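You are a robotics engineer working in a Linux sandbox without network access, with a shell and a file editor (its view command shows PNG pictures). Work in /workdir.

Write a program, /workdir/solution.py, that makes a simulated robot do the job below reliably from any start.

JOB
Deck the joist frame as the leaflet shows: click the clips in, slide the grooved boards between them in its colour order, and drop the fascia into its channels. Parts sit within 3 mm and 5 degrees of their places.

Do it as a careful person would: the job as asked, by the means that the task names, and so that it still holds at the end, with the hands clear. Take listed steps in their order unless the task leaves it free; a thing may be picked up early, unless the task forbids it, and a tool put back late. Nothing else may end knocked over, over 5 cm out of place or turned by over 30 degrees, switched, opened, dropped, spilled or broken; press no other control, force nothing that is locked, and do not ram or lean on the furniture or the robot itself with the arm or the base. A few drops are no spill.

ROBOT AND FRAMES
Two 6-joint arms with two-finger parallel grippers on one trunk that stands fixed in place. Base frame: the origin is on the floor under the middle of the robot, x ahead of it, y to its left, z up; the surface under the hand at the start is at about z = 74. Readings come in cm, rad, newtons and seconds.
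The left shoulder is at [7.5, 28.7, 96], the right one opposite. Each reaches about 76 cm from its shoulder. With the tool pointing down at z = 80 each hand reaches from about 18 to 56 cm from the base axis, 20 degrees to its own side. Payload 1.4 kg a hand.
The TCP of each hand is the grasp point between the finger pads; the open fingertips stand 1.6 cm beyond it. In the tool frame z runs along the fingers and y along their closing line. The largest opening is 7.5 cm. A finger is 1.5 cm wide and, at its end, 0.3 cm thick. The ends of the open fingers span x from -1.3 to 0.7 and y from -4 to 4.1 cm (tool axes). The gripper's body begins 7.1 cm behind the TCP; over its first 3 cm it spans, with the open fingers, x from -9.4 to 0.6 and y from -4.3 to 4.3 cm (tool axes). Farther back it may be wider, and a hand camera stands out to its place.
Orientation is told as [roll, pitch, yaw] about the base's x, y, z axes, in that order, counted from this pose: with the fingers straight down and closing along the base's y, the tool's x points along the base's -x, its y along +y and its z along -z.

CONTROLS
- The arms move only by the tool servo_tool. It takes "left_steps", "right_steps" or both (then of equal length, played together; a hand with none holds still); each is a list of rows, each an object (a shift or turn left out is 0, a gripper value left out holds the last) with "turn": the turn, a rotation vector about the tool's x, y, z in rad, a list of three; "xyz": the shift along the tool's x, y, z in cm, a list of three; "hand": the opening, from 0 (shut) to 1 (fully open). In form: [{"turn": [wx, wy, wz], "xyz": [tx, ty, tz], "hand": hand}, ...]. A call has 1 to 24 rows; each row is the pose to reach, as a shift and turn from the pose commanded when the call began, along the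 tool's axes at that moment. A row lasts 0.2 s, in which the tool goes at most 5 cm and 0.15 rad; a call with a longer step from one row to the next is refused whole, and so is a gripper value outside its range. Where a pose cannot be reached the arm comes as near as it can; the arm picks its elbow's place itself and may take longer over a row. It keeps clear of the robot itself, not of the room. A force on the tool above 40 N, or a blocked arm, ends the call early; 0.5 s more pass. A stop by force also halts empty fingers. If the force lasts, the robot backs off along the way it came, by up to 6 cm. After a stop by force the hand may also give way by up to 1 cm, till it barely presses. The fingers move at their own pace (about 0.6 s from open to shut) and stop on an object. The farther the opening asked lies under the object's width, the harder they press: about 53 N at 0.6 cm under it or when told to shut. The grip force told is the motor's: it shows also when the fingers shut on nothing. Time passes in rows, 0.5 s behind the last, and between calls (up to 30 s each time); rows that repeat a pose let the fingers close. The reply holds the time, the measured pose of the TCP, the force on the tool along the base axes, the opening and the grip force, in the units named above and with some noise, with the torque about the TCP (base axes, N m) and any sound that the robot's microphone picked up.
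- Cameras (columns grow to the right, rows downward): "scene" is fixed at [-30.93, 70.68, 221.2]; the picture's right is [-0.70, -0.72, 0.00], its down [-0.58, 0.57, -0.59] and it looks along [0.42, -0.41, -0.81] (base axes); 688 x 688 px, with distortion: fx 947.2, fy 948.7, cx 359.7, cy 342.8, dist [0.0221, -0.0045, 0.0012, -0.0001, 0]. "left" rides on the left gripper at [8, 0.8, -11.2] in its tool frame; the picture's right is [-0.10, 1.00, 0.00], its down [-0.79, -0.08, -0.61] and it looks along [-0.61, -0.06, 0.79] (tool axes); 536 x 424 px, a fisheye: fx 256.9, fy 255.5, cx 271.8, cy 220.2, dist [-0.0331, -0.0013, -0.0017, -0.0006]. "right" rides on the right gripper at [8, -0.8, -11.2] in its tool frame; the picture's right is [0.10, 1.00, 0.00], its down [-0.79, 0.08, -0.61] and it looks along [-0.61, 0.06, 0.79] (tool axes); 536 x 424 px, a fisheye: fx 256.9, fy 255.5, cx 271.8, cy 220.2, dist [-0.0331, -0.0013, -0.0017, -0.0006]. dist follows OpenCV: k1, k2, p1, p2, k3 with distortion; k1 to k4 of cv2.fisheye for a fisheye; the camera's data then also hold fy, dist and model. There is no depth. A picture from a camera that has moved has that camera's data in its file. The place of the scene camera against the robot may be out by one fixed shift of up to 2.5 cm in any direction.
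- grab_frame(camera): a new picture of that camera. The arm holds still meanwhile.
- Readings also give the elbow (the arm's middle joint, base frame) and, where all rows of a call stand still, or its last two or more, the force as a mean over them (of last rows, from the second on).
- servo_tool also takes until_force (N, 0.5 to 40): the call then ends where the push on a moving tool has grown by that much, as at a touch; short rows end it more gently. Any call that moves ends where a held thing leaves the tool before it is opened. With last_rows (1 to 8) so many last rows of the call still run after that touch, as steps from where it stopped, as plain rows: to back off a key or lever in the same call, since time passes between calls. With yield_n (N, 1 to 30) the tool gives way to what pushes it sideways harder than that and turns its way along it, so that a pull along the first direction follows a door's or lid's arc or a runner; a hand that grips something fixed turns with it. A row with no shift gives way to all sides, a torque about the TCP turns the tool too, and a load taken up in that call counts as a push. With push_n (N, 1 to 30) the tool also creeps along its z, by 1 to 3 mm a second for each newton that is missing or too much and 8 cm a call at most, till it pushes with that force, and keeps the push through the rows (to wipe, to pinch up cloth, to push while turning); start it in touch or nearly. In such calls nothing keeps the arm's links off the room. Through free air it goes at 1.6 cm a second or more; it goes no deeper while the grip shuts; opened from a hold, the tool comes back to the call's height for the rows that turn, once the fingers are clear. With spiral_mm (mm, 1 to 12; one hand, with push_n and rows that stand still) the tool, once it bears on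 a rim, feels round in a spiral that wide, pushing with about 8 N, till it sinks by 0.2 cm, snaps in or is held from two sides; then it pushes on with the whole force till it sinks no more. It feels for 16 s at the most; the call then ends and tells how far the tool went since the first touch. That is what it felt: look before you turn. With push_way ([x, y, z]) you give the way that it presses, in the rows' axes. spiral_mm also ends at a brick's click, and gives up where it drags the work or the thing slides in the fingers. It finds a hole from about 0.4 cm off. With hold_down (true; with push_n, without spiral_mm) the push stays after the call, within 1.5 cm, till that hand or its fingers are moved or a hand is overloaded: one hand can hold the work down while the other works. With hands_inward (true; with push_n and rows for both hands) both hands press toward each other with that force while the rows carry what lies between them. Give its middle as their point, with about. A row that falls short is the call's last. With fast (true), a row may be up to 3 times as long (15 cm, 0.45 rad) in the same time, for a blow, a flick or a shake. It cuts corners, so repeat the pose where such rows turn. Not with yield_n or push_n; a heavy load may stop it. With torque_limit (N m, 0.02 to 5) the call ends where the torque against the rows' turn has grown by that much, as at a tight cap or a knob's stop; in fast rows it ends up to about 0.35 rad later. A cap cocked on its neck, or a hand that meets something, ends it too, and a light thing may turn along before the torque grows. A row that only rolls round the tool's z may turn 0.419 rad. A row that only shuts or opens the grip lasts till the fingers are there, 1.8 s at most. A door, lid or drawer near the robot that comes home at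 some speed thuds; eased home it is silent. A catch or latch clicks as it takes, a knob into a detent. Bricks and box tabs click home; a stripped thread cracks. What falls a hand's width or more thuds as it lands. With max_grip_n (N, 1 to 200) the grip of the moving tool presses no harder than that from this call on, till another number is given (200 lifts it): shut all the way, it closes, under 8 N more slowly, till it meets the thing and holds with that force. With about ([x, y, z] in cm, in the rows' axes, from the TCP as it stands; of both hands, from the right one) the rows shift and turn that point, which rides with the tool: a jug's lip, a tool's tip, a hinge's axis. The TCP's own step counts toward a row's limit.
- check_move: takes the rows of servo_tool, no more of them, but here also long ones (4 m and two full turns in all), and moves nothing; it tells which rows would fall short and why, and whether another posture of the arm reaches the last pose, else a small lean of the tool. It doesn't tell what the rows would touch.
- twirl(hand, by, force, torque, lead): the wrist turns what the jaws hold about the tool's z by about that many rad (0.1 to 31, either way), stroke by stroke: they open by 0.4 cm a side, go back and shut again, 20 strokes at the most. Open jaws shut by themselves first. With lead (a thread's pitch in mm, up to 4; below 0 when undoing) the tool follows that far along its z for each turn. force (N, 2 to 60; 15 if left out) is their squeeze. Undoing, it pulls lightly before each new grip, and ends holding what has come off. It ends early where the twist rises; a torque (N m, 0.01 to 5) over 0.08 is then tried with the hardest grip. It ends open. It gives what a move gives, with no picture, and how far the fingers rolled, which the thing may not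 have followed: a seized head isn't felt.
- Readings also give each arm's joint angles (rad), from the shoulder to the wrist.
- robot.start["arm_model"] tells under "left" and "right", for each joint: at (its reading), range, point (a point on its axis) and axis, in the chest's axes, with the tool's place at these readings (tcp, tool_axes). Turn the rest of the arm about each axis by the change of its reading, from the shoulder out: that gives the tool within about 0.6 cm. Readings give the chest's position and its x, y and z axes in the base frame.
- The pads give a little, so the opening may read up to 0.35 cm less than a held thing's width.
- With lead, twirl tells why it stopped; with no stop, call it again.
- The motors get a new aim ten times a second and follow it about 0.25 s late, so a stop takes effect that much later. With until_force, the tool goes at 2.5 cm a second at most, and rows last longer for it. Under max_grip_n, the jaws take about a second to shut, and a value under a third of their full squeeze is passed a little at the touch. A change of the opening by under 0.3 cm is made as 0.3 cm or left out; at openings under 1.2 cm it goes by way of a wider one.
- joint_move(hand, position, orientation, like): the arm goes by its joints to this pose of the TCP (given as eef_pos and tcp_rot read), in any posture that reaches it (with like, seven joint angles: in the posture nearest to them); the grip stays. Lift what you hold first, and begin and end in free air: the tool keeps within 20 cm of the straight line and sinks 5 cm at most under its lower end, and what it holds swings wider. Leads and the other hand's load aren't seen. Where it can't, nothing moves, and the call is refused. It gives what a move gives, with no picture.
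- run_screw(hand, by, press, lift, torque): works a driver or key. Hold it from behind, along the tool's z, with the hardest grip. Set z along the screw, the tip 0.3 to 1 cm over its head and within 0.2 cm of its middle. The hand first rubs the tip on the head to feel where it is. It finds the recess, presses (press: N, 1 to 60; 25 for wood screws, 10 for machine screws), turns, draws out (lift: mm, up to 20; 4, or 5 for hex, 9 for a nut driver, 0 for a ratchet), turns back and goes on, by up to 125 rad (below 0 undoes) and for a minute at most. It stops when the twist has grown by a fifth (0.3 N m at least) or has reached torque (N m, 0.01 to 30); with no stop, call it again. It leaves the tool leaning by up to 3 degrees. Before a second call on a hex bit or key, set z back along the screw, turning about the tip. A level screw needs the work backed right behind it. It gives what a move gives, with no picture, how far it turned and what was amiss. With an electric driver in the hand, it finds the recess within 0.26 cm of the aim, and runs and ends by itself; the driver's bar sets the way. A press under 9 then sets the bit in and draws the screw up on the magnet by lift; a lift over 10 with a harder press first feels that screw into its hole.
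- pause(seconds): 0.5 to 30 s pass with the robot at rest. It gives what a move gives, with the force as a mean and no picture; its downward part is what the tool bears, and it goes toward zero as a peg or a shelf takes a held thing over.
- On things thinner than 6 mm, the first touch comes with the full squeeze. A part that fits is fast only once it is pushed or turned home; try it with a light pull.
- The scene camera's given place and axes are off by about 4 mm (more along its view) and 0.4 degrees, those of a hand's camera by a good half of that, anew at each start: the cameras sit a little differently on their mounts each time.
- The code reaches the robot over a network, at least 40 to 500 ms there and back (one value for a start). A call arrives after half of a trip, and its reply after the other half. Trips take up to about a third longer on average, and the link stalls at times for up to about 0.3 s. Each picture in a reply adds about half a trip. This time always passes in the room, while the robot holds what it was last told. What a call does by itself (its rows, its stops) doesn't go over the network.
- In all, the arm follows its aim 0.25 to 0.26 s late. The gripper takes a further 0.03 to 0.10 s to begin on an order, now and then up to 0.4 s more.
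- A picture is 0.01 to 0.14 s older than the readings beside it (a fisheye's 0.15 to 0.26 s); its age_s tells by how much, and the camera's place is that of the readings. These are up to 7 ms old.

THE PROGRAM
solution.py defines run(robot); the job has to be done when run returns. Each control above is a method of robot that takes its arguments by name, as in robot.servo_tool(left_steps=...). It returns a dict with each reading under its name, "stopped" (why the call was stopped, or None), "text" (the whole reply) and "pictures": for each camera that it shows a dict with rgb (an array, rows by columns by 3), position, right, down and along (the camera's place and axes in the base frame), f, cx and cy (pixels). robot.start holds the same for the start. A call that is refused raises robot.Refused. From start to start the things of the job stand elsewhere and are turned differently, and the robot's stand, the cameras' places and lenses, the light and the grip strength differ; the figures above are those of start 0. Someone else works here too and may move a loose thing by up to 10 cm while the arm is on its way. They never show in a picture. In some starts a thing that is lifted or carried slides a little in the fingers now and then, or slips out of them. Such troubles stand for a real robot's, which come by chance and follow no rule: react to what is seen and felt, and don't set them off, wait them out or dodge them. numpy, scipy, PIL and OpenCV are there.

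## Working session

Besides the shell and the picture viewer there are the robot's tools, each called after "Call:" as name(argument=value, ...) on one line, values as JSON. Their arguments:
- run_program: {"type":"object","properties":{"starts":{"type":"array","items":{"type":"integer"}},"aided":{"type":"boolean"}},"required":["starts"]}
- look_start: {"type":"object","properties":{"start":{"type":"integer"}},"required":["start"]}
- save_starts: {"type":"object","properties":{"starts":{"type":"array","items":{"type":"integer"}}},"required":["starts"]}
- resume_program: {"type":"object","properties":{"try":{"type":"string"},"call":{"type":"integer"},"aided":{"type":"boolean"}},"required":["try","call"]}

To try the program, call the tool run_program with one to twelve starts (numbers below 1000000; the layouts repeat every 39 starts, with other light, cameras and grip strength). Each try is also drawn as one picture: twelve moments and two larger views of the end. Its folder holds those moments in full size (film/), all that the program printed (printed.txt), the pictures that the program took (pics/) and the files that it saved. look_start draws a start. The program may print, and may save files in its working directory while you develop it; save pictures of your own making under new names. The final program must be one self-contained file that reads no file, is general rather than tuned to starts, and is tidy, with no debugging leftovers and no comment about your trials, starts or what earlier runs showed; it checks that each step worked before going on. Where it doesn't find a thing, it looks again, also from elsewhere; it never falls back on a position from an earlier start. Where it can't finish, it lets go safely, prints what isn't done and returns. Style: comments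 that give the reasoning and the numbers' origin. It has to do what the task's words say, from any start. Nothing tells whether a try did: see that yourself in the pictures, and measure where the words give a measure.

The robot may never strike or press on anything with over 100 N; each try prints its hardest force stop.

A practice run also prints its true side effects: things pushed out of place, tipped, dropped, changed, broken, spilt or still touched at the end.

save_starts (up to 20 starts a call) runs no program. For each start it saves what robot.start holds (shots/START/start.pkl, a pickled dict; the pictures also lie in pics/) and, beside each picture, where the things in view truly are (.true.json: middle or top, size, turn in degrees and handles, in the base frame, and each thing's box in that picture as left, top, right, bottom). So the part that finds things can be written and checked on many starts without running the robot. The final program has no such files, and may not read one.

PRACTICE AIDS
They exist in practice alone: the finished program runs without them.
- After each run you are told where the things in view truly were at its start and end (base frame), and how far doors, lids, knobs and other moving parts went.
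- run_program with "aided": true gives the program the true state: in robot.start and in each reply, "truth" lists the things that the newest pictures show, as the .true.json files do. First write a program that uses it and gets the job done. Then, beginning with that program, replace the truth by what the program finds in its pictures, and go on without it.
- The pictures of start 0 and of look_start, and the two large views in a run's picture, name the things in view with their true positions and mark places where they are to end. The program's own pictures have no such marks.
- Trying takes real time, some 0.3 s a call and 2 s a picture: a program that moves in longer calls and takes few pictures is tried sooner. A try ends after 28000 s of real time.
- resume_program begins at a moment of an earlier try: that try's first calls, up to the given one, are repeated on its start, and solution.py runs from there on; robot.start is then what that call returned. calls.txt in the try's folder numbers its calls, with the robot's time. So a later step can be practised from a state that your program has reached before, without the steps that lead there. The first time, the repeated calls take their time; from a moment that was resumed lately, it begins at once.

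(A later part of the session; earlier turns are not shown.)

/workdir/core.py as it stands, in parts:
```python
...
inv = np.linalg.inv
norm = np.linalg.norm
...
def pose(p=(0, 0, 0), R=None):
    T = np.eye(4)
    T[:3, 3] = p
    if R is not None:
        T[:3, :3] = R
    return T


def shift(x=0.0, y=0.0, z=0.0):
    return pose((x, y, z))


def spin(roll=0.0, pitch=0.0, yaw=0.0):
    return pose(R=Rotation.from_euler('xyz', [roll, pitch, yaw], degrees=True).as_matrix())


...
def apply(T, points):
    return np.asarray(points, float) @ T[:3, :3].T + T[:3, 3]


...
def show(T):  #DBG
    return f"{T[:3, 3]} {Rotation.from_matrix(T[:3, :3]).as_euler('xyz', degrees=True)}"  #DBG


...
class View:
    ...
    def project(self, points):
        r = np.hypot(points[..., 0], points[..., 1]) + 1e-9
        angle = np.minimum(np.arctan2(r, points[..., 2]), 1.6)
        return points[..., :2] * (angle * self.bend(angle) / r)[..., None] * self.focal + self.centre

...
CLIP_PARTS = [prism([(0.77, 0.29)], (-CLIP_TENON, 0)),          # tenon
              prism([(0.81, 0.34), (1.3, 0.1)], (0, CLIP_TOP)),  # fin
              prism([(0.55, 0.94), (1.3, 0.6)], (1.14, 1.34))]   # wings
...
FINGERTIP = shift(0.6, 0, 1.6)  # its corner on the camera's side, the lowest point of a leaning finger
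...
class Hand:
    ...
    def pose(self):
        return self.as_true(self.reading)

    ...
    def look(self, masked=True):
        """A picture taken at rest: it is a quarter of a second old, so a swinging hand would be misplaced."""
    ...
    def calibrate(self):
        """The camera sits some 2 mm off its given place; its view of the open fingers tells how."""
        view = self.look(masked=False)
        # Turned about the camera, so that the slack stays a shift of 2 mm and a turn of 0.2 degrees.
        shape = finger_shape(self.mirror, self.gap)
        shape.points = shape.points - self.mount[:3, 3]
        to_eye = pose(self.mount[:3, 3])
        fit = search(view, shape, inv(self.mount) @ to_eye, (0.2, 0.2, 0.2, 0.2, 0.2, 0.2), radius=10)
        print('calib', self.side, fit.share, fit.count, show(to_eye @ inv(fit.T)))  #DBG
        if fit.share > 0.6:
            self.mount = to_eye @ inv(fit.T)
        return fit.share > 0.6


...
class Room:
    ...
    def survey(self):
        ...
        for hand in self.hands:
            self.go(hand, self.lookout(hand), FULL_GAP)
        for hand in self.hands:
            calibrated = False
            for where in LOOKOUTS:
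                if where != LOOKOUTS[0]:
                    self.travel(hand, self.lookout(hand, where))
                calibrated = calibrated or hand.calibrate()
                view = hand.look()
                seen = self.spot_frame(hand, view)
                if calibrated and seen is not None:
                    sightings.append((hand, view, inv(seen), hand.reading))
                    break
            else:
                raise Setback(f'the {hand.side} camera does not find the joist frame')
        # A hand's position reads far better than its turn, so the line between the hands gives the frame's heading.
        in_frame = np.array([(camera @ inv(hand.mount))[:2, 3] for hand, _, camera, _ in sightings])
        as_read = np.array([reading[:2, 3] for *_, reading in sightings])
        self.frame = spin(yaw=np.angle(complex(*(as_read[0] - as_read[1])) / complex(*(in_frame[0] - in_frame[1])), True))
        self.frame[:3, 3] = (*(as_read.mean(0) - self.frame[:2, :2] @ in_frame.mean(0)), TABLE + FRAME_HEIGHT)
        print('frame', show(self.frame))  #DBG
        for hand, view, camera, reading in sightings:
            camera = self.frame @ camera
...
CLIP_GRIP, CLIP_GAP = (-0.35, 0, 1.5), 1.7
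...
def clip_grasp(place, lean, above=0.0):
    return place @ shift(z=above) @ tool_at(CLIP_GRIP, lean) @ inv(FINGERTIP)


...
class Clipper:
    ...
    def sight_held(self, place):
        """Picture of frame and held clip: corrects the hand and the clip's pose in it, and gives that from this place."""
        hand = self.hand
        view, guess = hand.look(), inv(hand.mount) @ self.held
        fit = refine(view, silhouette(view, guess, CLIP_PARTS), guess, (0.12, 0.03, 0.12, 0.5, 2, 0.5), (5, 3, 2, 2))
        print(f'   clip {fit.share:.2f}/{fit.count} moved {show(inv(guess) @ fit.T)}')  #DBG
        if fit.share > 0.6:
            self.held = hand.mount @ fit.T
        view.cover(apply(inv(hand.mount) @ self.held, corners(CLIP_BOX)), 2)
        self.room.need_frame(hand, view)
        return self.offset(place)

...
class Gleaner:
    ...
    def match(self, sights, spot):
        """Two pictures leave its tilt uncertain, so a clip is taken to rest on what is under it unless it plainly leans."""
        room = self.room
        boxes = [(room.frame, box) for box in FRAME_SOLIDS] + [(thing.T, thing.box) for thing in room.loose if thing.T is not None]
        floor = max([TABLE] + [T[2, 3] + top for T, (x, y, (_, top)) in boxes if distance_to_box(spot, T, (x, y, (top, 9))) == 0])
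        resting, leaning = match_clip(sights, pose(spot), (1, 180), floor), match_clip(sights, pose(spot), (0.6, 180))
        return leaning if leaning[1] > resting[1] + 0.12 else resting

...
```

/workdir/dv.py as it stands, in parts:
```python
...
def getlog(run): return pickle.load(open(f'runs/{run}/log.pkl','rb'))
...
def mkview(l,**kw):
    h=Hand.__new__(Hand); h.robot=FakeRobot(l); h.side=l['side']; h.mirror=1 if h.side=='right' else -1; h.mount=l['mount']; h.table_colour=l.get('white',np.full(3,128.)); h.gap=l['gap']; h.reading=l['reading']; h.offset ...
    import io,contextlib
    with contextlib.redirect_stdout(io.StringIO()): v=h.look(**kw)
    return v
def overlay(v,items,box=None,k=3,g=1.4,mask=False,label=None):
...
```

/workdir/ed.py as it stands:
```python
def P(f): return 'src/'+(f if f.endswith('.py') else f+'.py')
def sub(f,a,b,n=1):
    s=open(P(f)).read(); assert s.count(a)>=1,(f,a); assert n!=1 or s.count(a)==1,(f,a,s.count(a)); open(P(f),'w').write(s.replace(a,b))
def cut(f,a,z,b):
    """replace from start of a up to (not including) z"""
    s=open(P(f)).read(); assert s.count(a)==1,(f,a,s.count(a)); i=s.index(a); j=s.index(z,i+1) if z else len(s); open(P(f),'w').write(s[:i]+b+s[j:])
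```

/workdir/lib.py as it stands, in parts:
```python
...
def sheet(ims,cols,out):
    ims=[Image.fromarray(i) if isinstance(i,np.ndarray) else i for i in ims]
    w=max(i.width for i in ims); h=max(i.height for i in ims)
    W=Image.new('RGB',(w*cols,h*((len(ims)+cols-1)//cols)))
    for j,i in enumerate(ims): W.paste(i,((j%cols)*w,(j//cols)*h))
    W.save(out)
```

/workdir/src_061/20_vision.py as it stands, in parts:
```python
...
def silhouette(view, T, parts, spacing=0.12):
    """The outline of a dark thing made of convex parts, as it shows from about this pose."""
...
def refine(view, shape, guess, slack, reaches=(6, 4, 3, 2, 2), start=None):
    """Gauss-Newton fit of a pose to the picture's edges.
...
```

```bash
cd /workdir && n=$(grep -n -m1 "slipped out" runs/062_start248/trace.txt | cut -d: -f1); sed -n "$((n-60)),$((n))p" runs/062_start248/trace.txt | grep -v 'frame' | cut -c1-120 | tail -34; cat > q23.py <<'E'
from dv import *
import sys
ims=[]; L=getlog(sys.argv[1])
for i in map(int,sys.argv[2:]):
    l=L[i]; v=mkview(l); im=(255*(v.rgb/255.)**(1/1.6)).astype(np.uint8); px=v.project(apply(inv(l['mount']),(0.8,0,2.5))).astype(int)
    c=im[px[1]-50:px[1]+50,px[0]-50:px[0]+50][::-1,::-1]; c=cv2.resize(c,None,fx=2.8,fy=2.8,interpolation=cv2.INTER_CUBIC); cv2.putText(c,str(i),(2,14),0,.5,(255,0,0),1); ims.append(c)
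sheet(ims,5,'v/a.png')
E
python3 q23.py 062_start248 31 32 33 34 35
grep -hE '^   clip [01]\.[0-9]+/' runs/062*/trace.txt runs/053*/trace.txt | awk '{split($2,a,"/"); b=int(a[1]*10)/10; h[b]++} END{for(k in h) print k,h[k]}' | sort
```

```text
   r t=191.2 n=8 at [47.32 -4.66 83.05] lag [-0.02  0.05  1.4 ] F [-3.1 -0.9  9.7] gap 0.55/51  
  clip at [0.07 0.16 0.71] [ 0.24 -1.36  0.2 ]
! rim
   r t=192.8 n=4 at [47.28 -4.7  83.35] lag [-0.06  0.01 -0.8 ] F [ 0.6  0.  -1.5] gap 0.55/51  
   r t=195.8 n=11 at [47.35 -4.72 84.1 ] lag [-0.01  0.05  0.7 ] F [-1.4  0.   2.8] gap 0.55/51  
   pic 30 right
   clip 0.51/53 moved [ 0.01 -0.07 -0.02] [-0.1   0.54 -0.01]
  clip at [-0.31  0.06  1.81] [ 0.36 -0.91  0.68]
   r t=199.3 n=11 at [47.94 -4.72 84.24] lag [0.19 0.09 0.94] F [ 0.2 -0.1  4.6] gap 0.55/51  
   pic 31 right
   clip 0.53/53 moved [ 0.05 -0.08 -0.02] [-0.32  0.05  0.17]
  clip at [0.25 0.05 1.89] [ 0.31 -0.75 -0.38]
   r t=202.8 n=11 at [47.46 -4.8  84.19] lag [-0.05  0.07  1.13] F [-1.4  0.3  9.8] gap 0.55/51  
   pic 32 right
   clip 0.55/53 moved [ 0.02 -0.08 -0.02] [-0.43  0.27 -0.13]
  clip at [-0.25 -0.07  1.88] [-0.67 -0.65 -0.29]
   r t=206.2 n=11 at [47.51 -4.8  84.27] lag [-0.24 -0.02  1.4 ] F [-2.3  1.   8.6] gap 0.55/51  
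   pic 33 right
   clip 0.51/53 moved [ 0.03 -0.08 -0.01] [-0.5   0.16 -0.13]
  clip at [-0.26 -0.    1.88] [-0.96 -0.63  0.05]
   r t=209.1 n=8 at [47.44 -4.65 84.1 ] lag [-0.25  0.03  3.25] F [-5.2 -1.1 14.4] gap 0.55/51  
  clip at [-0.24  0.07  1.76] [-0.72 -1.15  0.21]
! rim
   r t=210.7 n=4 at [47.41 -4.62 84.27] lag [-0.28  0.06  0.92] F [-2.8 -2.1  1.8] gap 0.55/51  
   r t=213.7 n=11 at [47.84 -4.9  84.28] lag [-0.14 -0.17  1.68] F [-1.7 -0.3  9.1] gap 0.55/51  
   pic 34 right
   clip 0.33/52 moved [ 0.08 -0.08 -0.  ] [-0.31 -0.48  0.02]
  clip at [ 0.06 -0.23  1.93] [0.08 0.87 0.25]
   r t=217.1 n=11 at [47.71 -4.62 84.25] lag [-0.2  -0.15  1.91] F [-4.3 -0.2 10.8] gap 0.55/52  
   pic 35 right
   clip 0.44/52 moved [ 0.09 -0.09 -0.  ] [-0.12 -0.48  0.18]
  clip at [-0.01 -0.    1.91] [0.1  0.24 0.36]
   r t=220.1 n=8 at [47.7  -4.59 80.26] lag [-0.22 -0.1  -0.09] F [-0.5  0.1 -0.4] gap 0.0/40  ['stopped in row 7 (right
Setback: what the right hand held has slipped out.
0.3 1
0.4 3
0.5 7
0.6 6
0.7 43
0.8 262
0.9 591
1 37
```

View /workdir/v/a.png

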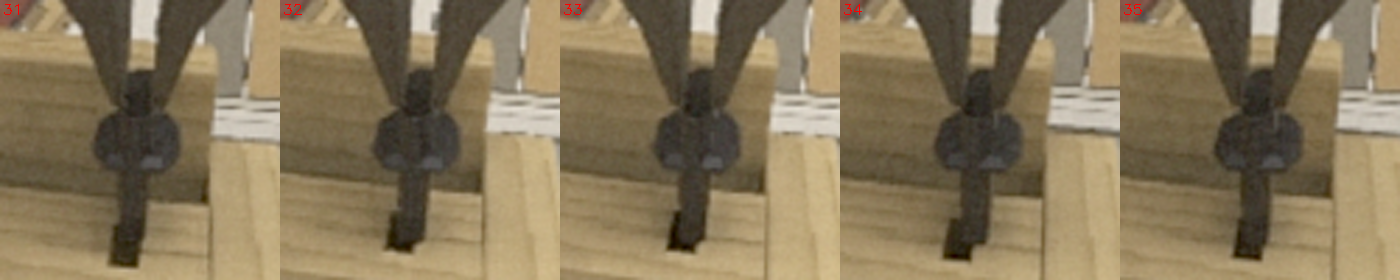

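```bash
cd /workdir && n=$(grep -n -m1 "slipped out" runs/062_start248/trace.txt | cut -d: -f1); sed -n "$((n-110)),$((n-60))p" runs/062_start248/trace.txt | grep -v 'frame' | cut -c1-120 | tail -30; grep -n -A42 '^def silhouette' src/*.py | cut -d- -f3- | head -60; grep -n -A22 '^def search' src/20_vision.py | cut -d- -f2-; grep -E '^   clip 0\.[3-6][0-9]/' -c runs/062*/trace.txt runs/053*/trace.txt | grep -v ':0'
```

```text
   r t=146.1 n=24 at [47.71  1.74 82.23] lag [11.58  7.44 12.13] F [1.8 0.3 1.4] gap 0.55/51 {'until_force': 22} ['heard
   r t=147.7 n=3 at [47.65  1.62 82.2 ] lag [-0.06 -0.12 -0.03] F [ 0.9 -0.2  0.2] gap 1.65/0  
   r t=149.7 n=6 at [46.86  1.32 84.89] lag [-0.34 -0.44 -1.2 ] F [ 0.   0.1 -1.6] gap 1.65/0  
MARK clip 3 call 72 t 149.7
HOP (-2.5, -5.7) right 30 (5.0, -9.6)
   r t=154.2 n=14 at [ 36.73 -25.45  84.4 ] lag [-0.29 -0.12  0.21] F [0.1 0.5 1.5] gap 1.65/0  
   pic 22 right
   clip holder 1.00/118 moved [-0.21 -0.09 -0.32] [-0.18  0.64 -0.07]
   at [ 41.37 -20.57  76.  ] [  0.     0.   -13.91] twist [-0.07 -1.62  1.51]
   r t=156.5 n=5 at [ 36.98 -25.56  80.94] lag [-0.26 -0.33  0.16] F [-0.6  0.5  0.3] gap 1.65/0  
   r t=157.7 n=2 at [ 36.99 -25.43  80.93] lag [-0.22 -0.4   0.11] F [0.2 0.2 0.8] gap 1.65/0  
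   pic 23 right
   clip holder 1.00/107 moved [-0.04  0.05 -0.  ] [-0.01  0.13 -0.08]
   at [ 41.36 -20.52  76.  ] [  0.     0.   -13.99] twist [-0.09 -1.75  1.51]
   r t=159.6 n=3 at [ 36.78 -25.32  79.24] lag [-0.39 -0.43  0.16] F [ 0.3 -0.4  0.7] gap 1.65/0  
  grasp off [-0.51 -0.06  1.55] [179.76  30.08 179.77]
   r t=161.2 n=3 at [ 36.81 -25.31  79.21] lag [-0.36 -0.42  0.13] F [-1.9 -0.7  0.6] gap 0.55/51  
  held [0.96 0.   3.16] [180.   -30.31 180.  ] tip [-0.47  0.    1.53] [180.    30.31 180.  ]
   r t=163.2 n=6 at [ 36.45 -25.32  81.77] lag [-0.72 -0.43 -0.31] F [-0.5 -0.4 -0.5] gap 0.53/51  
   r t=167.1 n=15 at [47.33 -4.77 86.37] lag [-0.26 -0.12 -0.34] F [ 0.8 -0.1  0.8] gap 0.53/51  
   pic 24 right
   clip 0.73/51 moved [-0.19  0.05 -0.18] [ 0.26  2.57 -0.12]
  clip at [-0.64 -0.06  3.8 ] [0.04 4.36 0.08]
   r t=170.6 n=11 at [47.6  -4.77 84.12] lag [-0.29 -0.21 -0.23] F [-0.1 -0.1  1.9] gap 0.53/51  
   pic 25 right
   clip 0.58/53 moved [-0.03  0.02 -0.  ] [ 0.08  0.78 -0.14]
  clip at [-0.06 -0.13  1.8 ] [-0.25 -0.08  0.2 ]
   r t=174.1 n=11 at [47.54 -4.69 84.15] lag [-0.38 -0.22 -0.09] F [-0.1  0.3  1.1] gap 0.53/51  
   pic 26 right
   clip 0.58/53 moved [-0.    0.01  0.01] [-0.06  0.33 -0.12]
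src/20_vision.py:123:def silhouette(view, T, parts, spacing=0.12):
    """The outline of a dark thing made of convex parts, as it shows from about this pose."""
    flats = [view.project(apply(T, part)).astype(np.float32) for part in parts]
    hulls = [cv2.convexHull(flat, returnPoints=False).ravel() for flat in flats]
    eye, edges = inv(T)[:3, 3], []
    for part, hull in zip(parts, hulls):
        for a, b in zip(part[hull], part[np.roll(hull, 1)]):
            out = np.cross(b - a, a - eye)
            out *= np.sign(out @ (a - part.mean(0))) / norm(out)
            # Blur rounds the corners, so the last millimetre at either end is left out.
            length = norm(np.cross(b - a, a - eye)) / norm(a - eye)
            if length > 0.25:
                trim = (b - a) * 0.08 / length
                edges.append((a + trim, b - trim, out, max(1, round((length - 0.16) / spacing))))
    shape = Shape(edges, LIGHT)
    outside = view.project(apply(T, shape.points + 0.08 * shape.bright))
    keep = [all(cv2.pointPolygonTest(flat[hull], tuple(pixel), False) < 0 for flat, hull in zip(flats, hulls))
            for pixel in outside]
    return shape.only(keep)


def behind(points, eye, boxes):
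    """Which points are hidden from the eye by one of the boxes (shrunk so their own edges show)."""
    way = eye - points
    way[np.abs(way) < 1e-9] = 1e-9
    hidden = np.zeros(len(points), bool)
    for box in boxes:
        low, high = np.array(box, float).T
        a, b = (low + 0.03 - points) / way, (high - 0.03 - points) / way
        enter, leave = np.minimum(a, b).max(1), np.maximum(a, b).min(1)
        hidden |= (leave > np.maximum(enter, 0)) & (enter < 1)
    return hidden


def edge_offsets(image, tints, pixels, normals, reach, weak=0.06):
    """Offset in pixels along each normal to the clearest dark-to-bright step, and whether there is one."""
    steps = np.arange(-reach - 1.5, reach + 1.51, 0.5)
    across = normals[:, ::-1] * [-1.2, 1.2]
    lines = pixels[:, None] + steps[None, :, None] * normals[:, None]
    colours = sum(sample(image, lines + k * across[:, None], cv2.INTER_CUBIC) for k in (-1, 0, 1)) / 3
    profile = (colours * tints[:, None]).sum(2)
    rise, steps = profile[:, 4:] - profile[:, :-4], steps[2:-2]
    mid = rise[:, 1:-1]
217:def search(view, shape, guess, slack, radius=24, starts=1):
    """Like refine, but first slides the outline over the picture by up to `radius` pixels.

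    Further starts are drawn from the slack, for guesses that are off in scale or turn too.
    """
    tints, kinds = np.unique(shape.tints, axis=0, return_inverse=True)
    images = [cv2.GaussianBlur(view.mix(tint), (0, 0), 1.5) for tint in tints]
    slopes = [np.dstack(np.gradient(image)[::-1]) / (np.abs(image)[..., None] + 25) * view.free[..., None] for image in images]
    span = np.arange(-radius, radius + 1, 2.0)
    slides = np.stack(np.meshgrid(span, span), -1).reshape(-1, 2)
    draws = np.random.default_rng(0).normal(size=(starts, 6)) * np.r_[slack[:3], np.radians(slack[3:])]
    draws[0] = 0
    fits = []
    for draw in draws:
        T = nudged(guess, draw)
        pixels, normals, seen = shape.outline(view, T)
        if seen.sum() < 8:
            continue
        merit = 0
        for kind, slope in enumerate(slopes):
            own = seen & (kinds.ravel() == kind)
            merit += np.tanh((sample(slope, pixels[own] + slides[:, None]) * normals[own]).sum(2) / 0.04).sum(1)
        pixels = pixels[seen]
runs/062_start248/trace.txt:11
runs/062_start254/trace.txt:3
runs/062_start257/trace.txt:1
runs/053_start237/trace.txt:1
runs/053_start241/trace.txt:1
```

```bash
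cd /workdir && for r in 062_start254 062_start257 053_start237 053_start241; do echo $r; grep -E -B1 '^   clip 0\.[3-6][0-9]/' runs/$r/trace.txt | cut -c1-90 | paste - - - ; done; grep -n -A32 '^def refine' src/20_vision.py | cut -d- -f2-; grep -A12 '^class Fit' src/20_vision.py
cat > q24.py <<'E'
from dv import *
import sys,time
L=getlog(sys.argv[1]); lean=int(sys.argv[2]); ims=[]
for i in map(int,sys.argv[3:]):
    l=L[i]; v=mkview(l); m=l['mount']; held=inv(clip_grasp(np.eye(4),lean)); fits=[]; t0=time.time()
    for dx,dz,p in itertools.product((-.5,0,.5),(-.5,0,.5),(-24,-12,0,12,24)):
        T=FINGERTIP@shift(dx,0,dz)@spin(pitch=p)@inv(FINGERTIP)@held; g=inv(m)@T
        f=refine(v,silhouette(v,g,CLIP_PARTS),g,(0.12,0.03,0.12,0.5,2,0.5),(5,3,2,2))
        g=f.T; f=refine(v,silhouette(v,g,CLIP_PARTS),g,(0.12,0.03,0.12,0.5,2,0.5),(3,2,2))
        fits.append((f.share,f.count,show(inv(held@shift(*CLIP_GRIP))@m@f.T@shift(*CLIP_GRIP)),f))
    fits.sort(key=lambda f:-f[0]*f[1])
    print(i,round(time.time()-t0,1)); [print('  ',round(f[0],2),*f[1:3]) for f in fits[:9:2]]
    g=fits[0][3].T; px=v.project(apply(inv(m),(0.8,0,2.5))).astype(int)
    ims.append(overlay(v,[(silhouette(v,g,CLIP_PARTS),g)],(px[0]-50,px[1]-50,px[0]+50,px[1]+50),k=4,g=1.6,label=i))
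sheet(ims,4,'v/a.png')
E
python3 q24.py 062_start248 30 19 24 25 33
```

```text
062_start254
   pic 52 right	   clip 0.63/46 moved [-0.04  0.   -0.06] [-0.13  2.53  0.07]	--
   pic 57 right	   clip 0.69/39 moved [0.12 0.01 0.02] [ 0.24 -3.5   0.04]	--
   pic 59 right	   clip 0.67/39 moved [-0.01 -0.01  0.01] [-0.12  0.21 -0.05]	
062_start257
   pic 57 right	   clip 0.69/42 moved [-0.01 -0.02 -0.01] [-0.07  0.7  -0.07]	
053_start237
   pic 42 right	   clip 0.66/41 moved [ 0.03 -0.01 -0.04] [-0.12  0.45  0.01]	
053_start241
   pic 105 right	   clip 0.64/50 moved [ 0.07 -0.   -0.04] [-0.04 -0.55 -0.1 ]	
191:def refine(view, shape, guess, slack, reaches=(6, 4, 3, 2, 2), start=None):
    """Gauss-Newton fit of a pose to the picture's edges.

    `slack` holds the expected errors of the guess along (cm) and about
    (degrees) the shape's own axes; they settle what the edges leave open.
    """
    prior = 1 / np.r_[slack[:3], np.radians(slack[3:])] ** 2
    T = guess if start is None else start
    for reach in reaches:
        pixels, normals, seen = shape.outline(view, T)
        offsets, found = edge_offsets(view.colour, shape.tints, pixels, normals, reach)
        slope = np.stack([((view.project(apply(T, shape.points + 0.01 * axis)) - pixels) * normals).sum(1) / 0.01
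                          for axis in np.eye(3)], 1)
        J = np.hstack([slope, np.cross(shape.points, slope)])
        drift = inv(guess) @ T
        drift = np.r_[drift[:3, 3], rotvec(drift)]
        step = np.zeros(6)
        for scale in (reach, reach / 2, reach / 4, reach / 4):
            # Edges are good to about 0.5 px; far outliers count next to nothing.
            weight = (seen & found) / (1 + ((offsets - J @ step) / scale) ** 2) ** 2 / 0.5 ** 2
            step = np.linalg.solve(J.T @ (weight[:, None] * J) + np.diag(prior), J.T @ (weight * offsets) - prior * drift)
        T = nudged(T, step)
    hits = seen & found & (np.abs(offsets - J @ step) < 0.9)
    return Fit(T, hits.sum() / max(seen.sum(), 1), int(seen.sum()))


def search(view, shape, guess, slack, radius=24, starts=1):
    """Like refine, but first slides the outline over the picture by up to `radius` pixels.

    Further starts are drawn from the slack, for guesses that are off in scale or turn too.
    """
    tints, kinds = np.unique(shape.tints, axis=0, return_inverse=True)
    images = [cv2.GaussianBlur(view.mix(tint), (0, 0), 1.5) for tint in tints]
class Fit:
    """A shape's pose in the camera frame; `share` of the `count` samples in sight lie on an edge."""

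    def __init__(self, T, share, count):
        self.T, self.share, self.count = T, share, count

    def hits(self):
        return self.share * self.count

    def merit(self):
        """A sample off the edges weighs twice as much against it, or a part half out of sight would be drawn into the picture."""
        return (3 * self.share - 2) * self.count

19 0.6
   0.44 68 [-0.41  0.03 -0.97] [ 0.95 10.47  0.02]
   0.38 69 [-0.25  0.04 -0.9 ] [ 0.81 -7.21 -0.2 ]
   0.4 63 [-0.46  0.02 -0.47] [ 0.92 27.28  0.32]
   0.45 51 [-0.03  0.05  0.62] [ 1.06 -3.67 -0.04]
   0.41 54 [0.26 0.03 0.84] [-0.27 23.29  0.25]
24 0.6
   0.94 50 [ 0.16  0.02 -0.62] [ 1.47 -4.42 -0.23]
   0.82 51 [ 0.06  0.03 -0.61] [0.99 1.53 0.2 ]
   0.8 49 [-0.34  0.03 -0.25] [ 0.83 -6.3   0.08]
   0.75 48 [ 0.38  0.07 -0.41] [ 0.01  8.51 -0.34]
   0.72 50 [-0.13  0.04 -0.1 ] [ 0.06  3.91 -0.06]
25 0.6
   0.84 50 [ 0.18  0.02 -0.64] [ 1.37 -3.27  0.01]
   0.73 52 [ 0.14  0.02 -0.68] [ 1.52 11.02  0.2 ]
   0.72 47 [-0.38  0.03 -0.23] [ 0.78 -6.5  -0.08]
   0.65 51 [-0.24  0.05 -0.71] [ 1.11 -1.55 -0.27]
   0.65 49 [-0.75  0.02  0.05] [ 0.73 -7.63 -0.09]
33 0.6
   0.8 51 [ 0.16 -0.04 -0.69] [-0.49  0.37 -0.08]
   0.73 49 [ 0.   -0.06 -0.65] [-0.14  8.38 -0.03]
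   0.69 51 [-0.16 -0.05 -0.81] [-0.32 -1.42 -0.14]
   0.62 50 [-0.38 -0.07 -0.3 ] [-0.12  8.87  0.06]
   0.64 47 [-0.72 -0.07  0.06] [ -0.06 -11.88   0.01]
```

View /workdir/v/a.png

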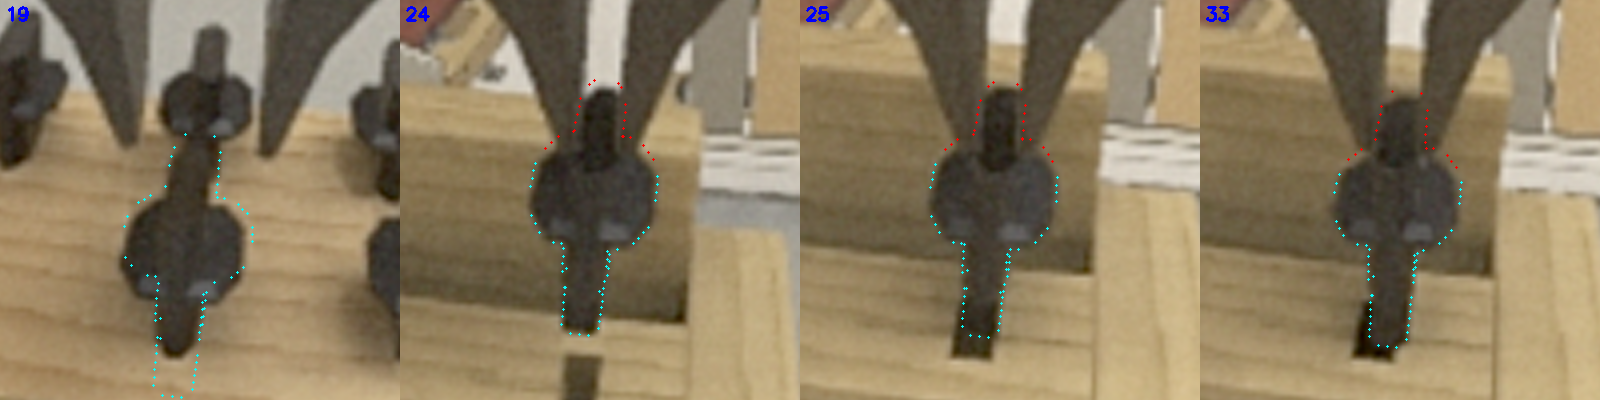

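```bash
cd /workdir && cat > q25.py <<'E'
from dv import *
import sys,glob
def nums(l): return [float(x) for x in re.findall(r'-?\d+\.\d*(?:e-?\d+)?',l)]
n=0
for d in sorted(glob.glob('runs/05[23]_*')+glob.glob('runs/062_*'))[int(sys.argv[1])::2]:
    L=getlog(d[5:]); held=None
    for s in open(d+'/trace.txt'):
        if s.startswith('  held') and 'tip' in s: a=nums(s); held=pose(a[:3],Rotation.from_euler('xyz',a[3:6],True).as_matrix()); first=True
        if s.startswith('!GLEAN'): held=None
        if s.startswith('   pic'): i=int(s.split()[1])
        if re.match(r'   clip [01]\.',s) and held is not None:
            l=L[i]; v=mkview(l); m=l['mount']; fits=[]; n+=1
            for slid in (0,.3,.6,.9):
                g=inv(m)@held@shift(z=-slid); fits.append(refine(v,silhouette(v,g,CLIP_PARTS),g,(0.12,0.03,0.12,0.5,2,0.5),(5,3,2,2)))
            k=1+int(np.argmax([f.share for f in fits[1:]])); win=fits[k].share>fits[0].share+.05
            if win:
                es=[]
                for f in (fits[0],fits[k]):
                    c=apply(l['pose']@m@f.T,(0,0,.625)); t=min((t for t in l['truth'] if 'deck clip' in t['name']),key=lambda t:norm(t['centre']-c)); es.append(round(c[2]-t['centre'][2],2))
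                print(d[5:],i,first,[round(f.share,2) for f in fits],k,(inv(fits[0].T)@fits[k].T)[:3,3],'zerr',es,flush=True)
            f=fits[k] if fits[k].share>fits[0].share+.1 else fits[0]; first=False
            if f.share>.6: held=m@f.T
print(n)
E
(timeout 560 python3 q25.py 0 > o0.txt 2>&1 & timeout 560 python3 q25.py 1 > o1.txt 2>&1; wait); sort o0.txt o1.txt | sed 's/np.float64//g' | cut -c1-130 | head -40
```

```text
052_start229 25 False [(0.78), (0.86), (0.45), (0.46)] 1 [ 0.03  0.   -0.06] zerr [(-0.04), (-0.1)]
052_start230 40 False [(0.72), (0.79), (0.77), (0.2)] 1 [ 0.    0.01 -0.17] zerr [(0.18), (0.01)]
052_start230 47 False [(0.81), (0.88), (0.74), (0.35)] 1 [ 0.02  0.01 -0.17] zerr [(0.02), (-0.15)]
052_start232 41 False [(0.89), (0.96), (0.77), (0.41)] 1 [ 0.08 -0.01 -0.11] zerr [(0.03), (-0.09)]
052_start232 51 True [(0.89), (0.96), (0.96), (0.48)] 1 [ 0.08  0.01 -0.11] zerr [(0.21), (0.09)]
052_start234 59 False [(0.72), (0.78), (0.57), (0.53)] 1 [ 0.07  0.01 -0.1 ] zerr [(0.01), (-0.1)]
053_start238 32 False [(0.93), (1.0), (0.48), (0.48)] 1 [ 0.1  -0.01 -0.1 ] zerr [(0.04), (-0.06)]
053_start239 49 False [(0.84), (0.9), (0.73), (0.46)] 1 [ 0.05  0.   -0.15] zerr [(0.06), (-0.09)]
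053_start241 9 False [(0.82), (0.9), (0.76), (0.39)] 1 [ 0.04  0.   -0.14] zerr [(-0.04), (-0.18)]
053_start242 28 False [(0.88), (0.94), (0.49), (0.42)] 1 [ 0.01  0.   -0.06] zerr [(0.04), (-0.03)]
053_start243 22 True [(0.92), (0.98), (0.53), (0.31)] 1 [ 0.11  0.01 -0.09] zerr [(0.19), (0.1)]
053_start243 25 False [(0.78), (0.84), (0.45), (0.37)] 1 [ 0.04  0.   -0.06] zerr [(0.01), (-0.05)]
053_start245 38 False [(0.85), (0.94), (0.56), (0.4)] 1 [ 0.06  0.   -0.05] zerr [(-0.07), (-0.13)]
053_start245 45 False [(0.87), (0.93), (0.77), (0.42)] 1 [ 0.06  0.   -0.11] zerr [(0.03), (-0.08)]
062_start217 20 True [(0.94), (1.0), (1.0), (0.49)] 1 [ 0.04  0.   -0.09] zerr [(-0.01), (-0.11)]
062_start248 24 True [(0.73), (0.9), (0.94), (0.86)] 2 [ 0.31  0.   -0.37] zerr [(0.8), (0.41)]
062_start254 52 False [(0.63), (0.69), (0.69), (0.41)] 1 [ 0.04  0.   -0.14] zerr [(-0.0), (-0.15)]
062_start257 52 False [(0.89), (0.96), (0.98), (0.48)] 2 [ 0.18  0.01 -0.23] zerr [(-0.03), (-0.27)]
671
702
```

```bash
cd /workdir && cat > e1.py <<'E'
from ed import *
f='60_clips'
cut(f,'        view, guess = hand.look(), inv(hand.mount) @ self.held','        if fit.share > 0.6:','''        view = hand.look()
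        guesses = [inv(hand.mount) @ self.held @ shift(z=-slid) for slid in (0, 0.4, 0.8)]  # it may have slid down in the fingers
        fits = [refine(view, silhouette(view, T, CLIP_PARTS), T, (0.12, 0.03, 0.12, 0.5, 2, 0.5), (5, 3, 2, 2)) for T in guesses]
        fit = max(fits, key=lambda fit: fit.share + 0.1 * (fit is fits[0]))
        print(f'   clip {fit.share:.2f}/{fit.count} moved {show(inv(guesses[0]) @ fit.T)}')  #DBG
        if fit is not fits[0]: print('! clip slid', [round(f.share, 2) for f in fits])  #DBG
''')
E
python3 e1.py; n=$(grep -n -m1 "back out beige" runs/062_start255/trace.txt | cut -d: -f1); sed -n "$((n-22)),$((n+62))p" runs/062_start255/trace.txt | grep -v '   frame\|   pic' | cut -c1-135
```

```text
   watch 0.78/139 off [-0.03 -0.    0.  ] [ 0.33 -0.21 -0.12]
   watch 0.78/139 off [-0.02  0.02 -0.03] [ 0.56 -0.29 -0.16]
  nose [-7.42  0.15  0.26] [ 0.59  0.17 -0.11]
   l t=436.9 n=2 at [25.39 -4.83 81.8 ] lag [-0.19  0.57 -1.02] F [ 0.1 -0.7 -2. ] gap 5.57/54  
   l t=437.9 n=2 at [25.58 -5.11 82.02] lag [-0.16  0.51 -0.94] F [ 0.4 -1.8 -1.1] gap 5.57/55  
   watch 0.85/139 off [ 0.02  0.06 -0.11] [-0.08  0.09  0.07]
   watch 0.85/139 off [ 0.02  0.07 -0.12] [-0.12  0.02  0.02]
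  nose [-7.26 -0.03  0.53] [-0.06  0.19 -0.07]
  nose [-7.26 -0.03  0.53] [-0.06  0.19 -0.07]
  nose [-7.26 -0.03  0.53] [-0.06  0.19 -0.07]
   l t=440.7 n=7 at [26.61 -5.24 81.63] lag [-0.24  0.38 -0.2 ] F [-0.2 -0.3 -0.6] gap 5.57/55  
   watch 0.83/133 off [-0.04 -0.03  0.06] [ 0.25 -0.23 -0.4 ]
   watch 0.82/133 off [-0.05 -0.04  0.07] [ 0.28 -0.43 -0.56]
  nose [-6.26 -0.29  0.3 ] [-0.21 -0.27 -0.6 ]
  nose [-6.26 -0.29  0.3 ] [-0.21 -0.27 -0.6 ]
  nose [-6.26 -0.29  0.3 ] [-0.21 -0.27 -0.6 ]
   l t=446.4 n=21 at [27.28 -4.88 81.84] lag [-1.31  0.45  0.35] F [-6.1  1.2  2.2] gap 5.57/55  
  nose [-5.68  0.09 -0.05] [ 0.37  1.8  -0.63]
  nose [-5.68  0.09 -0.05] [ 0.37  1.8  -0.63]
! back out beige board [-5.68  0.09 -0.05]
  nose [-5.68  0.09 -0.05] [ 0.37  1.8  -0.63]
   l t=449.4 n=12 at [25.35 -4.93 81.86] lag [ 0.11  0.69 -1.1 ] F [ 0.8 -0.6 -2.1] gap 5.57/55  
   l t=450.3 n=2 at [25.43 -5.36 82.4 ] lag [-0.03  0.45 -0.7 ] F [-0.2  0.  -2. ] gap 5.57/55  
   l t=451.3 n=2 at [25.52 -5.06 82.11] lag [-0.09  0.42 -0.61] F [-0.4 -1.  -0.6] gap 5.57/55  
   watch 0.81/139 off [ 0.03 -0.04  0.08] [ 0.25 -0.41  0.  ]
   watch 0.81/139 off [ 0.03 -0.03  0.07] [ 0.36 -0.39 -0.01]
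  nose [-7.31 -0.03  0.82] [-0.19 -0.29 -0.15]
  nose [-7.31 -0.03  0.82] [-0.19 -0.29 -0.15]
  nose [-7.31 -0.03  0.82] [-0.19 -0.29 -0.15]
   l t=454.5 n=9 at [26.68 -5.14 81.42] lag [-0.1   0.34  0.11] F [-1.2 -0.3  3.4] gap 5.57/55  
   watch 0.82/133 off [-0.01  0.06 -0.05] [ 0.09 -0.15 -0.04]
   watch 0.81/135 off [ 0.   0.1 -0.1] [ 0.11 -0.37 -0.14]
  nose [-6.15 -0.13  0.15] [-0.44 -0.62 -0.43]
  nose [-6.15 -0.13  0.15] [-0.44 -0.62 -0.43]
  nose [-6.15 -0.13  0.15] [-0.44 -0.62 -0.43]
   l t=460.1 n=21 at [27.51 -4.64 81.6 ] lag [-1.02  0.36  0.27] F [-5.7  3.   2. ] gap 5.57/55  
  nose [-5.4   0.15 -0.15] [ 0.18  1.17 -1.32]
  nose [-5.4   0.15 -0.15] [ 0.18  1.17 -1.32]
! back out beige board [-5.4   0.15 -0.15]
  nose [-5.4   0.15 -0.15] [ 0.18  1.17 -1.32]
   l t=463.1 n=12 at [25.19 -4.83 81.7 ] lag [ 0.08  0.65 -1.02] F [ 0.1 -0.3 -2.1] gap 5.57/55  ['heard: pop']
! 463.1 ['heard: pop']
Setback: a clip has come unclicked.
! 463.1 429.2 a clip has come unclicked
CARRY beige board 10.5
   r t=466.3 n=13 at [ 28.02 -45.11 101.69] lag [ 0.02 -0.11 -0.31] F [0.8 0.1 0.4] gap 1.5/0  
   l t=471.3 n=22 at [42.11 15.75 86.64] lag [-0.09  0.29 -0.3 ] F [-1.4  0.5 -2. ] gap 5.57/55  
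   l t=476.1 n=21 at [54.17 27.78 79.35] lag [-0.22  0.27 -0.09] F [-1.9  0.2 -0.9] gap 5.57/56  
   l t=477.4 n=4 at [54.4  27.56 77.25] lag [-0.21  0.31 -0.28] F [ 5.4  0.1 -0.7] gap 5.57/55  
   l t=479.2 n=6 at [54.83 27.52 76.08] lag [0.22 0.27 0.15] F [ 0.   0.  -0.3] gap 5.57/55  
  put [ 0.44 -0.04 -0.25] [-0.22 -0.92  0.07]
   l t=480.6 n=3 at [54.83 27.44 76.09] lag [0.22 0.19 0.16] F [-1.7 -0.8  0.4] gap 6.88/0  
   l t=482.6 n=7 at [54.83 27.44 80.58] lag [ 0.22  0.19 -0.35] F [-0.9  0.3 -1.3] gap 6.88/0  
TAMP [5.   3.05 2.55] right 30
   l t=486.5 n=16 at [ 28.14  45.11 101.88] lag [ 0.14  0.11 -0.12] F [ 0.1  0.2 -0.8] gap 6.88/0  
   r t=491.2 n=21 at [52.43 -2.04 85.58] lag [-0.63 -0.04 -0.66] F [-1.7 -1.6  0. ] gap 0.0/42  
   r t=494.4 n=12 at [53.05 -2.04 84.65] lag [-0.67 -0.08 -0.45] F [ 0.  -1.1  0.7] gap 0.0/42  
   r t=497.2 n=11 at [52.95 -2.02 83.47] lag [-0.78 -0.11 -0.71] F [ 0.5 -0.6  0.4] gap 0.0/42  
   r t=500.7 n=13 at [53.19 -2.01 83.8 ] lag [-0.65 -0.14 -0.65] F [0.2 0.  0.6] gap 0.0/42  
   r t=502.3 n=5 at [53.19 -1.82 83.19] lag [-0.65  0.05 -0.2 ] F [-2.5 -2.3  2.4] gap 0.0/41  
  tip [ 0.15  0.18 -0.04]
   r t=508.9 n=24 at [53.56 -1.53 83.39] lag [13.36  7.7  13.84] F [1.2 0.4 0.4] gap 0.0/42 {'until_force': 22} ["stopped in row 17 (ri
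   r t=510.6 n=6 at [52.77 -2.01 85.71] lag [-0.79 -0.48 -1.68] F [ 0.1 -0.3 -0.9] gap 0.0/43  
TAMP [ 5.   -3.2   2.55] right 25
   r t=512.5 n=6 at [52.35 -8.61 84.9 ] lag [-0.85 -0.36 -1.35] F [1.4 1.7 0.7] gap 0.0/42  
   r t=515.8 n=13 at [53.3  -8.24 85.2 ] lag [0.1  0.01 0.75] F [1.3 0.1 1. ] gap 0.0/43  
   r t=518.8 n=11 at [53.25 -8.26 83.87] lag [0.15 0.02 0.86] F [ 0.5 -0.4 -0.6] gap 0.0/42  
   r t=521.9 n=12 at [53.2  -8.28 83.72] lag [0.16 0.02 0.83] F [0.  0.  0.4] gap 0.0/42  
```

```bash
cd /workdir && ls && wc -l src/*.py && cat build.sh final.sh && diff -r src src_061 | head -80
```

```text
acc.py
acc2.py
acc3.py
ba.pkl
ba.py
base0.py
build.sh
c1.py
c2.py
c3.py
c4.pkl
c4.py
c5.pkl
c5.py
c6.pkl
c6.py
c7.py
c8.py
c9.py
ch.py
cl.py
co.pkl
co.py
co2.pkl
co2.py
co3.py
co4.py
core.py
ctx.sh
distr.py
dv.py
e1.py
e2.py
e3.py
e4.py
e5.py
ed.py
edge.py
f0.py
f1.py
f2.py
f3.py
final.sh
fing.py
fing2.py
fpos.pkl
g1.py
g2.py
g3.py
g4.py
hull.py
k1.py
k10.py
k11.py
k12.py
k2.py
k9.py
kin.py
last.sh
lay.py
lib.py
m0.py
o0.txt
o1.txt
pf.py
pics
plan.out
plan.py
plan2.out
plan2.py
plan_b.out
q1.py
q10.py
q11.py
q12.py
q13.py
q14.py
q15.py
q16.py
q17.py
q18.py
q19.py
q2.py
q20.py
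q21.py
q22.py
q23.py
q24.py
q25.py
q3.py
q4.py
q5.py
q6.py
q7.py
q8.py
q9.py
r1.py
re1.py
runs
s1.py
s2.py
s3.py
s4.py
s5.py
s6.py
s7.py
safe_054.py
shots
solution.py
src
src_027
src_031
src_036
src_038
src_039b
src_049
src_053
src_058
src_059
src_061
st.py
start0
t1.py
t2.py
t3.py
t4.py
t5.py
tr.py
v
vw.py
w1.py
w2.py
white.pkl
x10.py
x11.py
x12.py
x13.py
x14.py
x15.py
x16.py
x17.py
x18.py
x3.py
x4.py
x5.py
x6.py
x7.py
x8.py
x9.py
     5 src/00_head.py
   102 src/10_geom.py
   344 src/20_vision.py
   190 src/30_parts.py
   302 src/40_hand.py
   305 src/50_room.py
   223 src/60_clips.py
   314 src/62_strays.py
    82 src/65_watch.py
   259 src/70_porter.py
   280 src/75_boards.py
   114 src/78_fallen.py
   139 src/80_fascia.py
    40 src/85_job.py
    37 src/89_dev.py
  2736 total
#!/bin/bash
# usage: build.sh [experiment.py]   (debug build)
cd /workdir; cat src/[0-9]*.py > core.py; cp core.py solution.py
if [ -n "$1" ]; then cat $1 >> solution.py; fi
python -c "import ast;ast.parse(open('solution.py').read())"
#!/bin/bash
# the deliverable: no debug lines
cd /workdir; python - <<'P'
import glob,re,ast
s=''.join(open(f).read() for f in sorted(glob.glob('src/[0-9]*.py')))
s=''.join(l for l in s.splitlines(True) if not l.rstrip().endswith('#DBG'))
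s=re.sub(r'\n{4,}','\n\n\n',s).rstrip()+'\n'
ast.parse(s); open('solution.py','w').write(s); print(s.count('\n'),'lines')
P
diff -r src/60_clips.py src_061/60_clips.py
131,136c131,133
<         view = hand.look()
<         guesses = [inv(hand.mount) @ self.held @ shift(z=-slid) for slid in (0, 0.4, 0.8)]  # it may have slid down in the fingers
<         fits = [refine(view, silhouette(view, T, CLIP_PARTS), T, (0.12, 0.03, 0.12, 0.5, 2, 0.5), (5, 3, 2, 2)) for T in guesses]
<         fit = max(fits, key=lambda fit: fit.share + 0.1 * (fit is fits[0]))
<         print(f'   clip {fit.share:.2f}/{fit.count} moved {show(inv(guesses[0]) @ fit.T)}')  #DBG
<         if fit is not fits[0]: print('! clip slid', [round(f.share, 2) for f in fits])  #DBG
---
>         view, guess = hand.look(), inv(hand.mount) @ self.held
>         fit = refine(view, silhouette(view, guess, CLIP_PARTS), guess, (0.12, 0.03, 0.12, 0.5, 2, 0.5), (5, 3, 2, 2))
>         print(f'   clip {fit.share:.2f}/{fit.count} moved {show(inv(guess) @ fit.T)}')  #DBG
```

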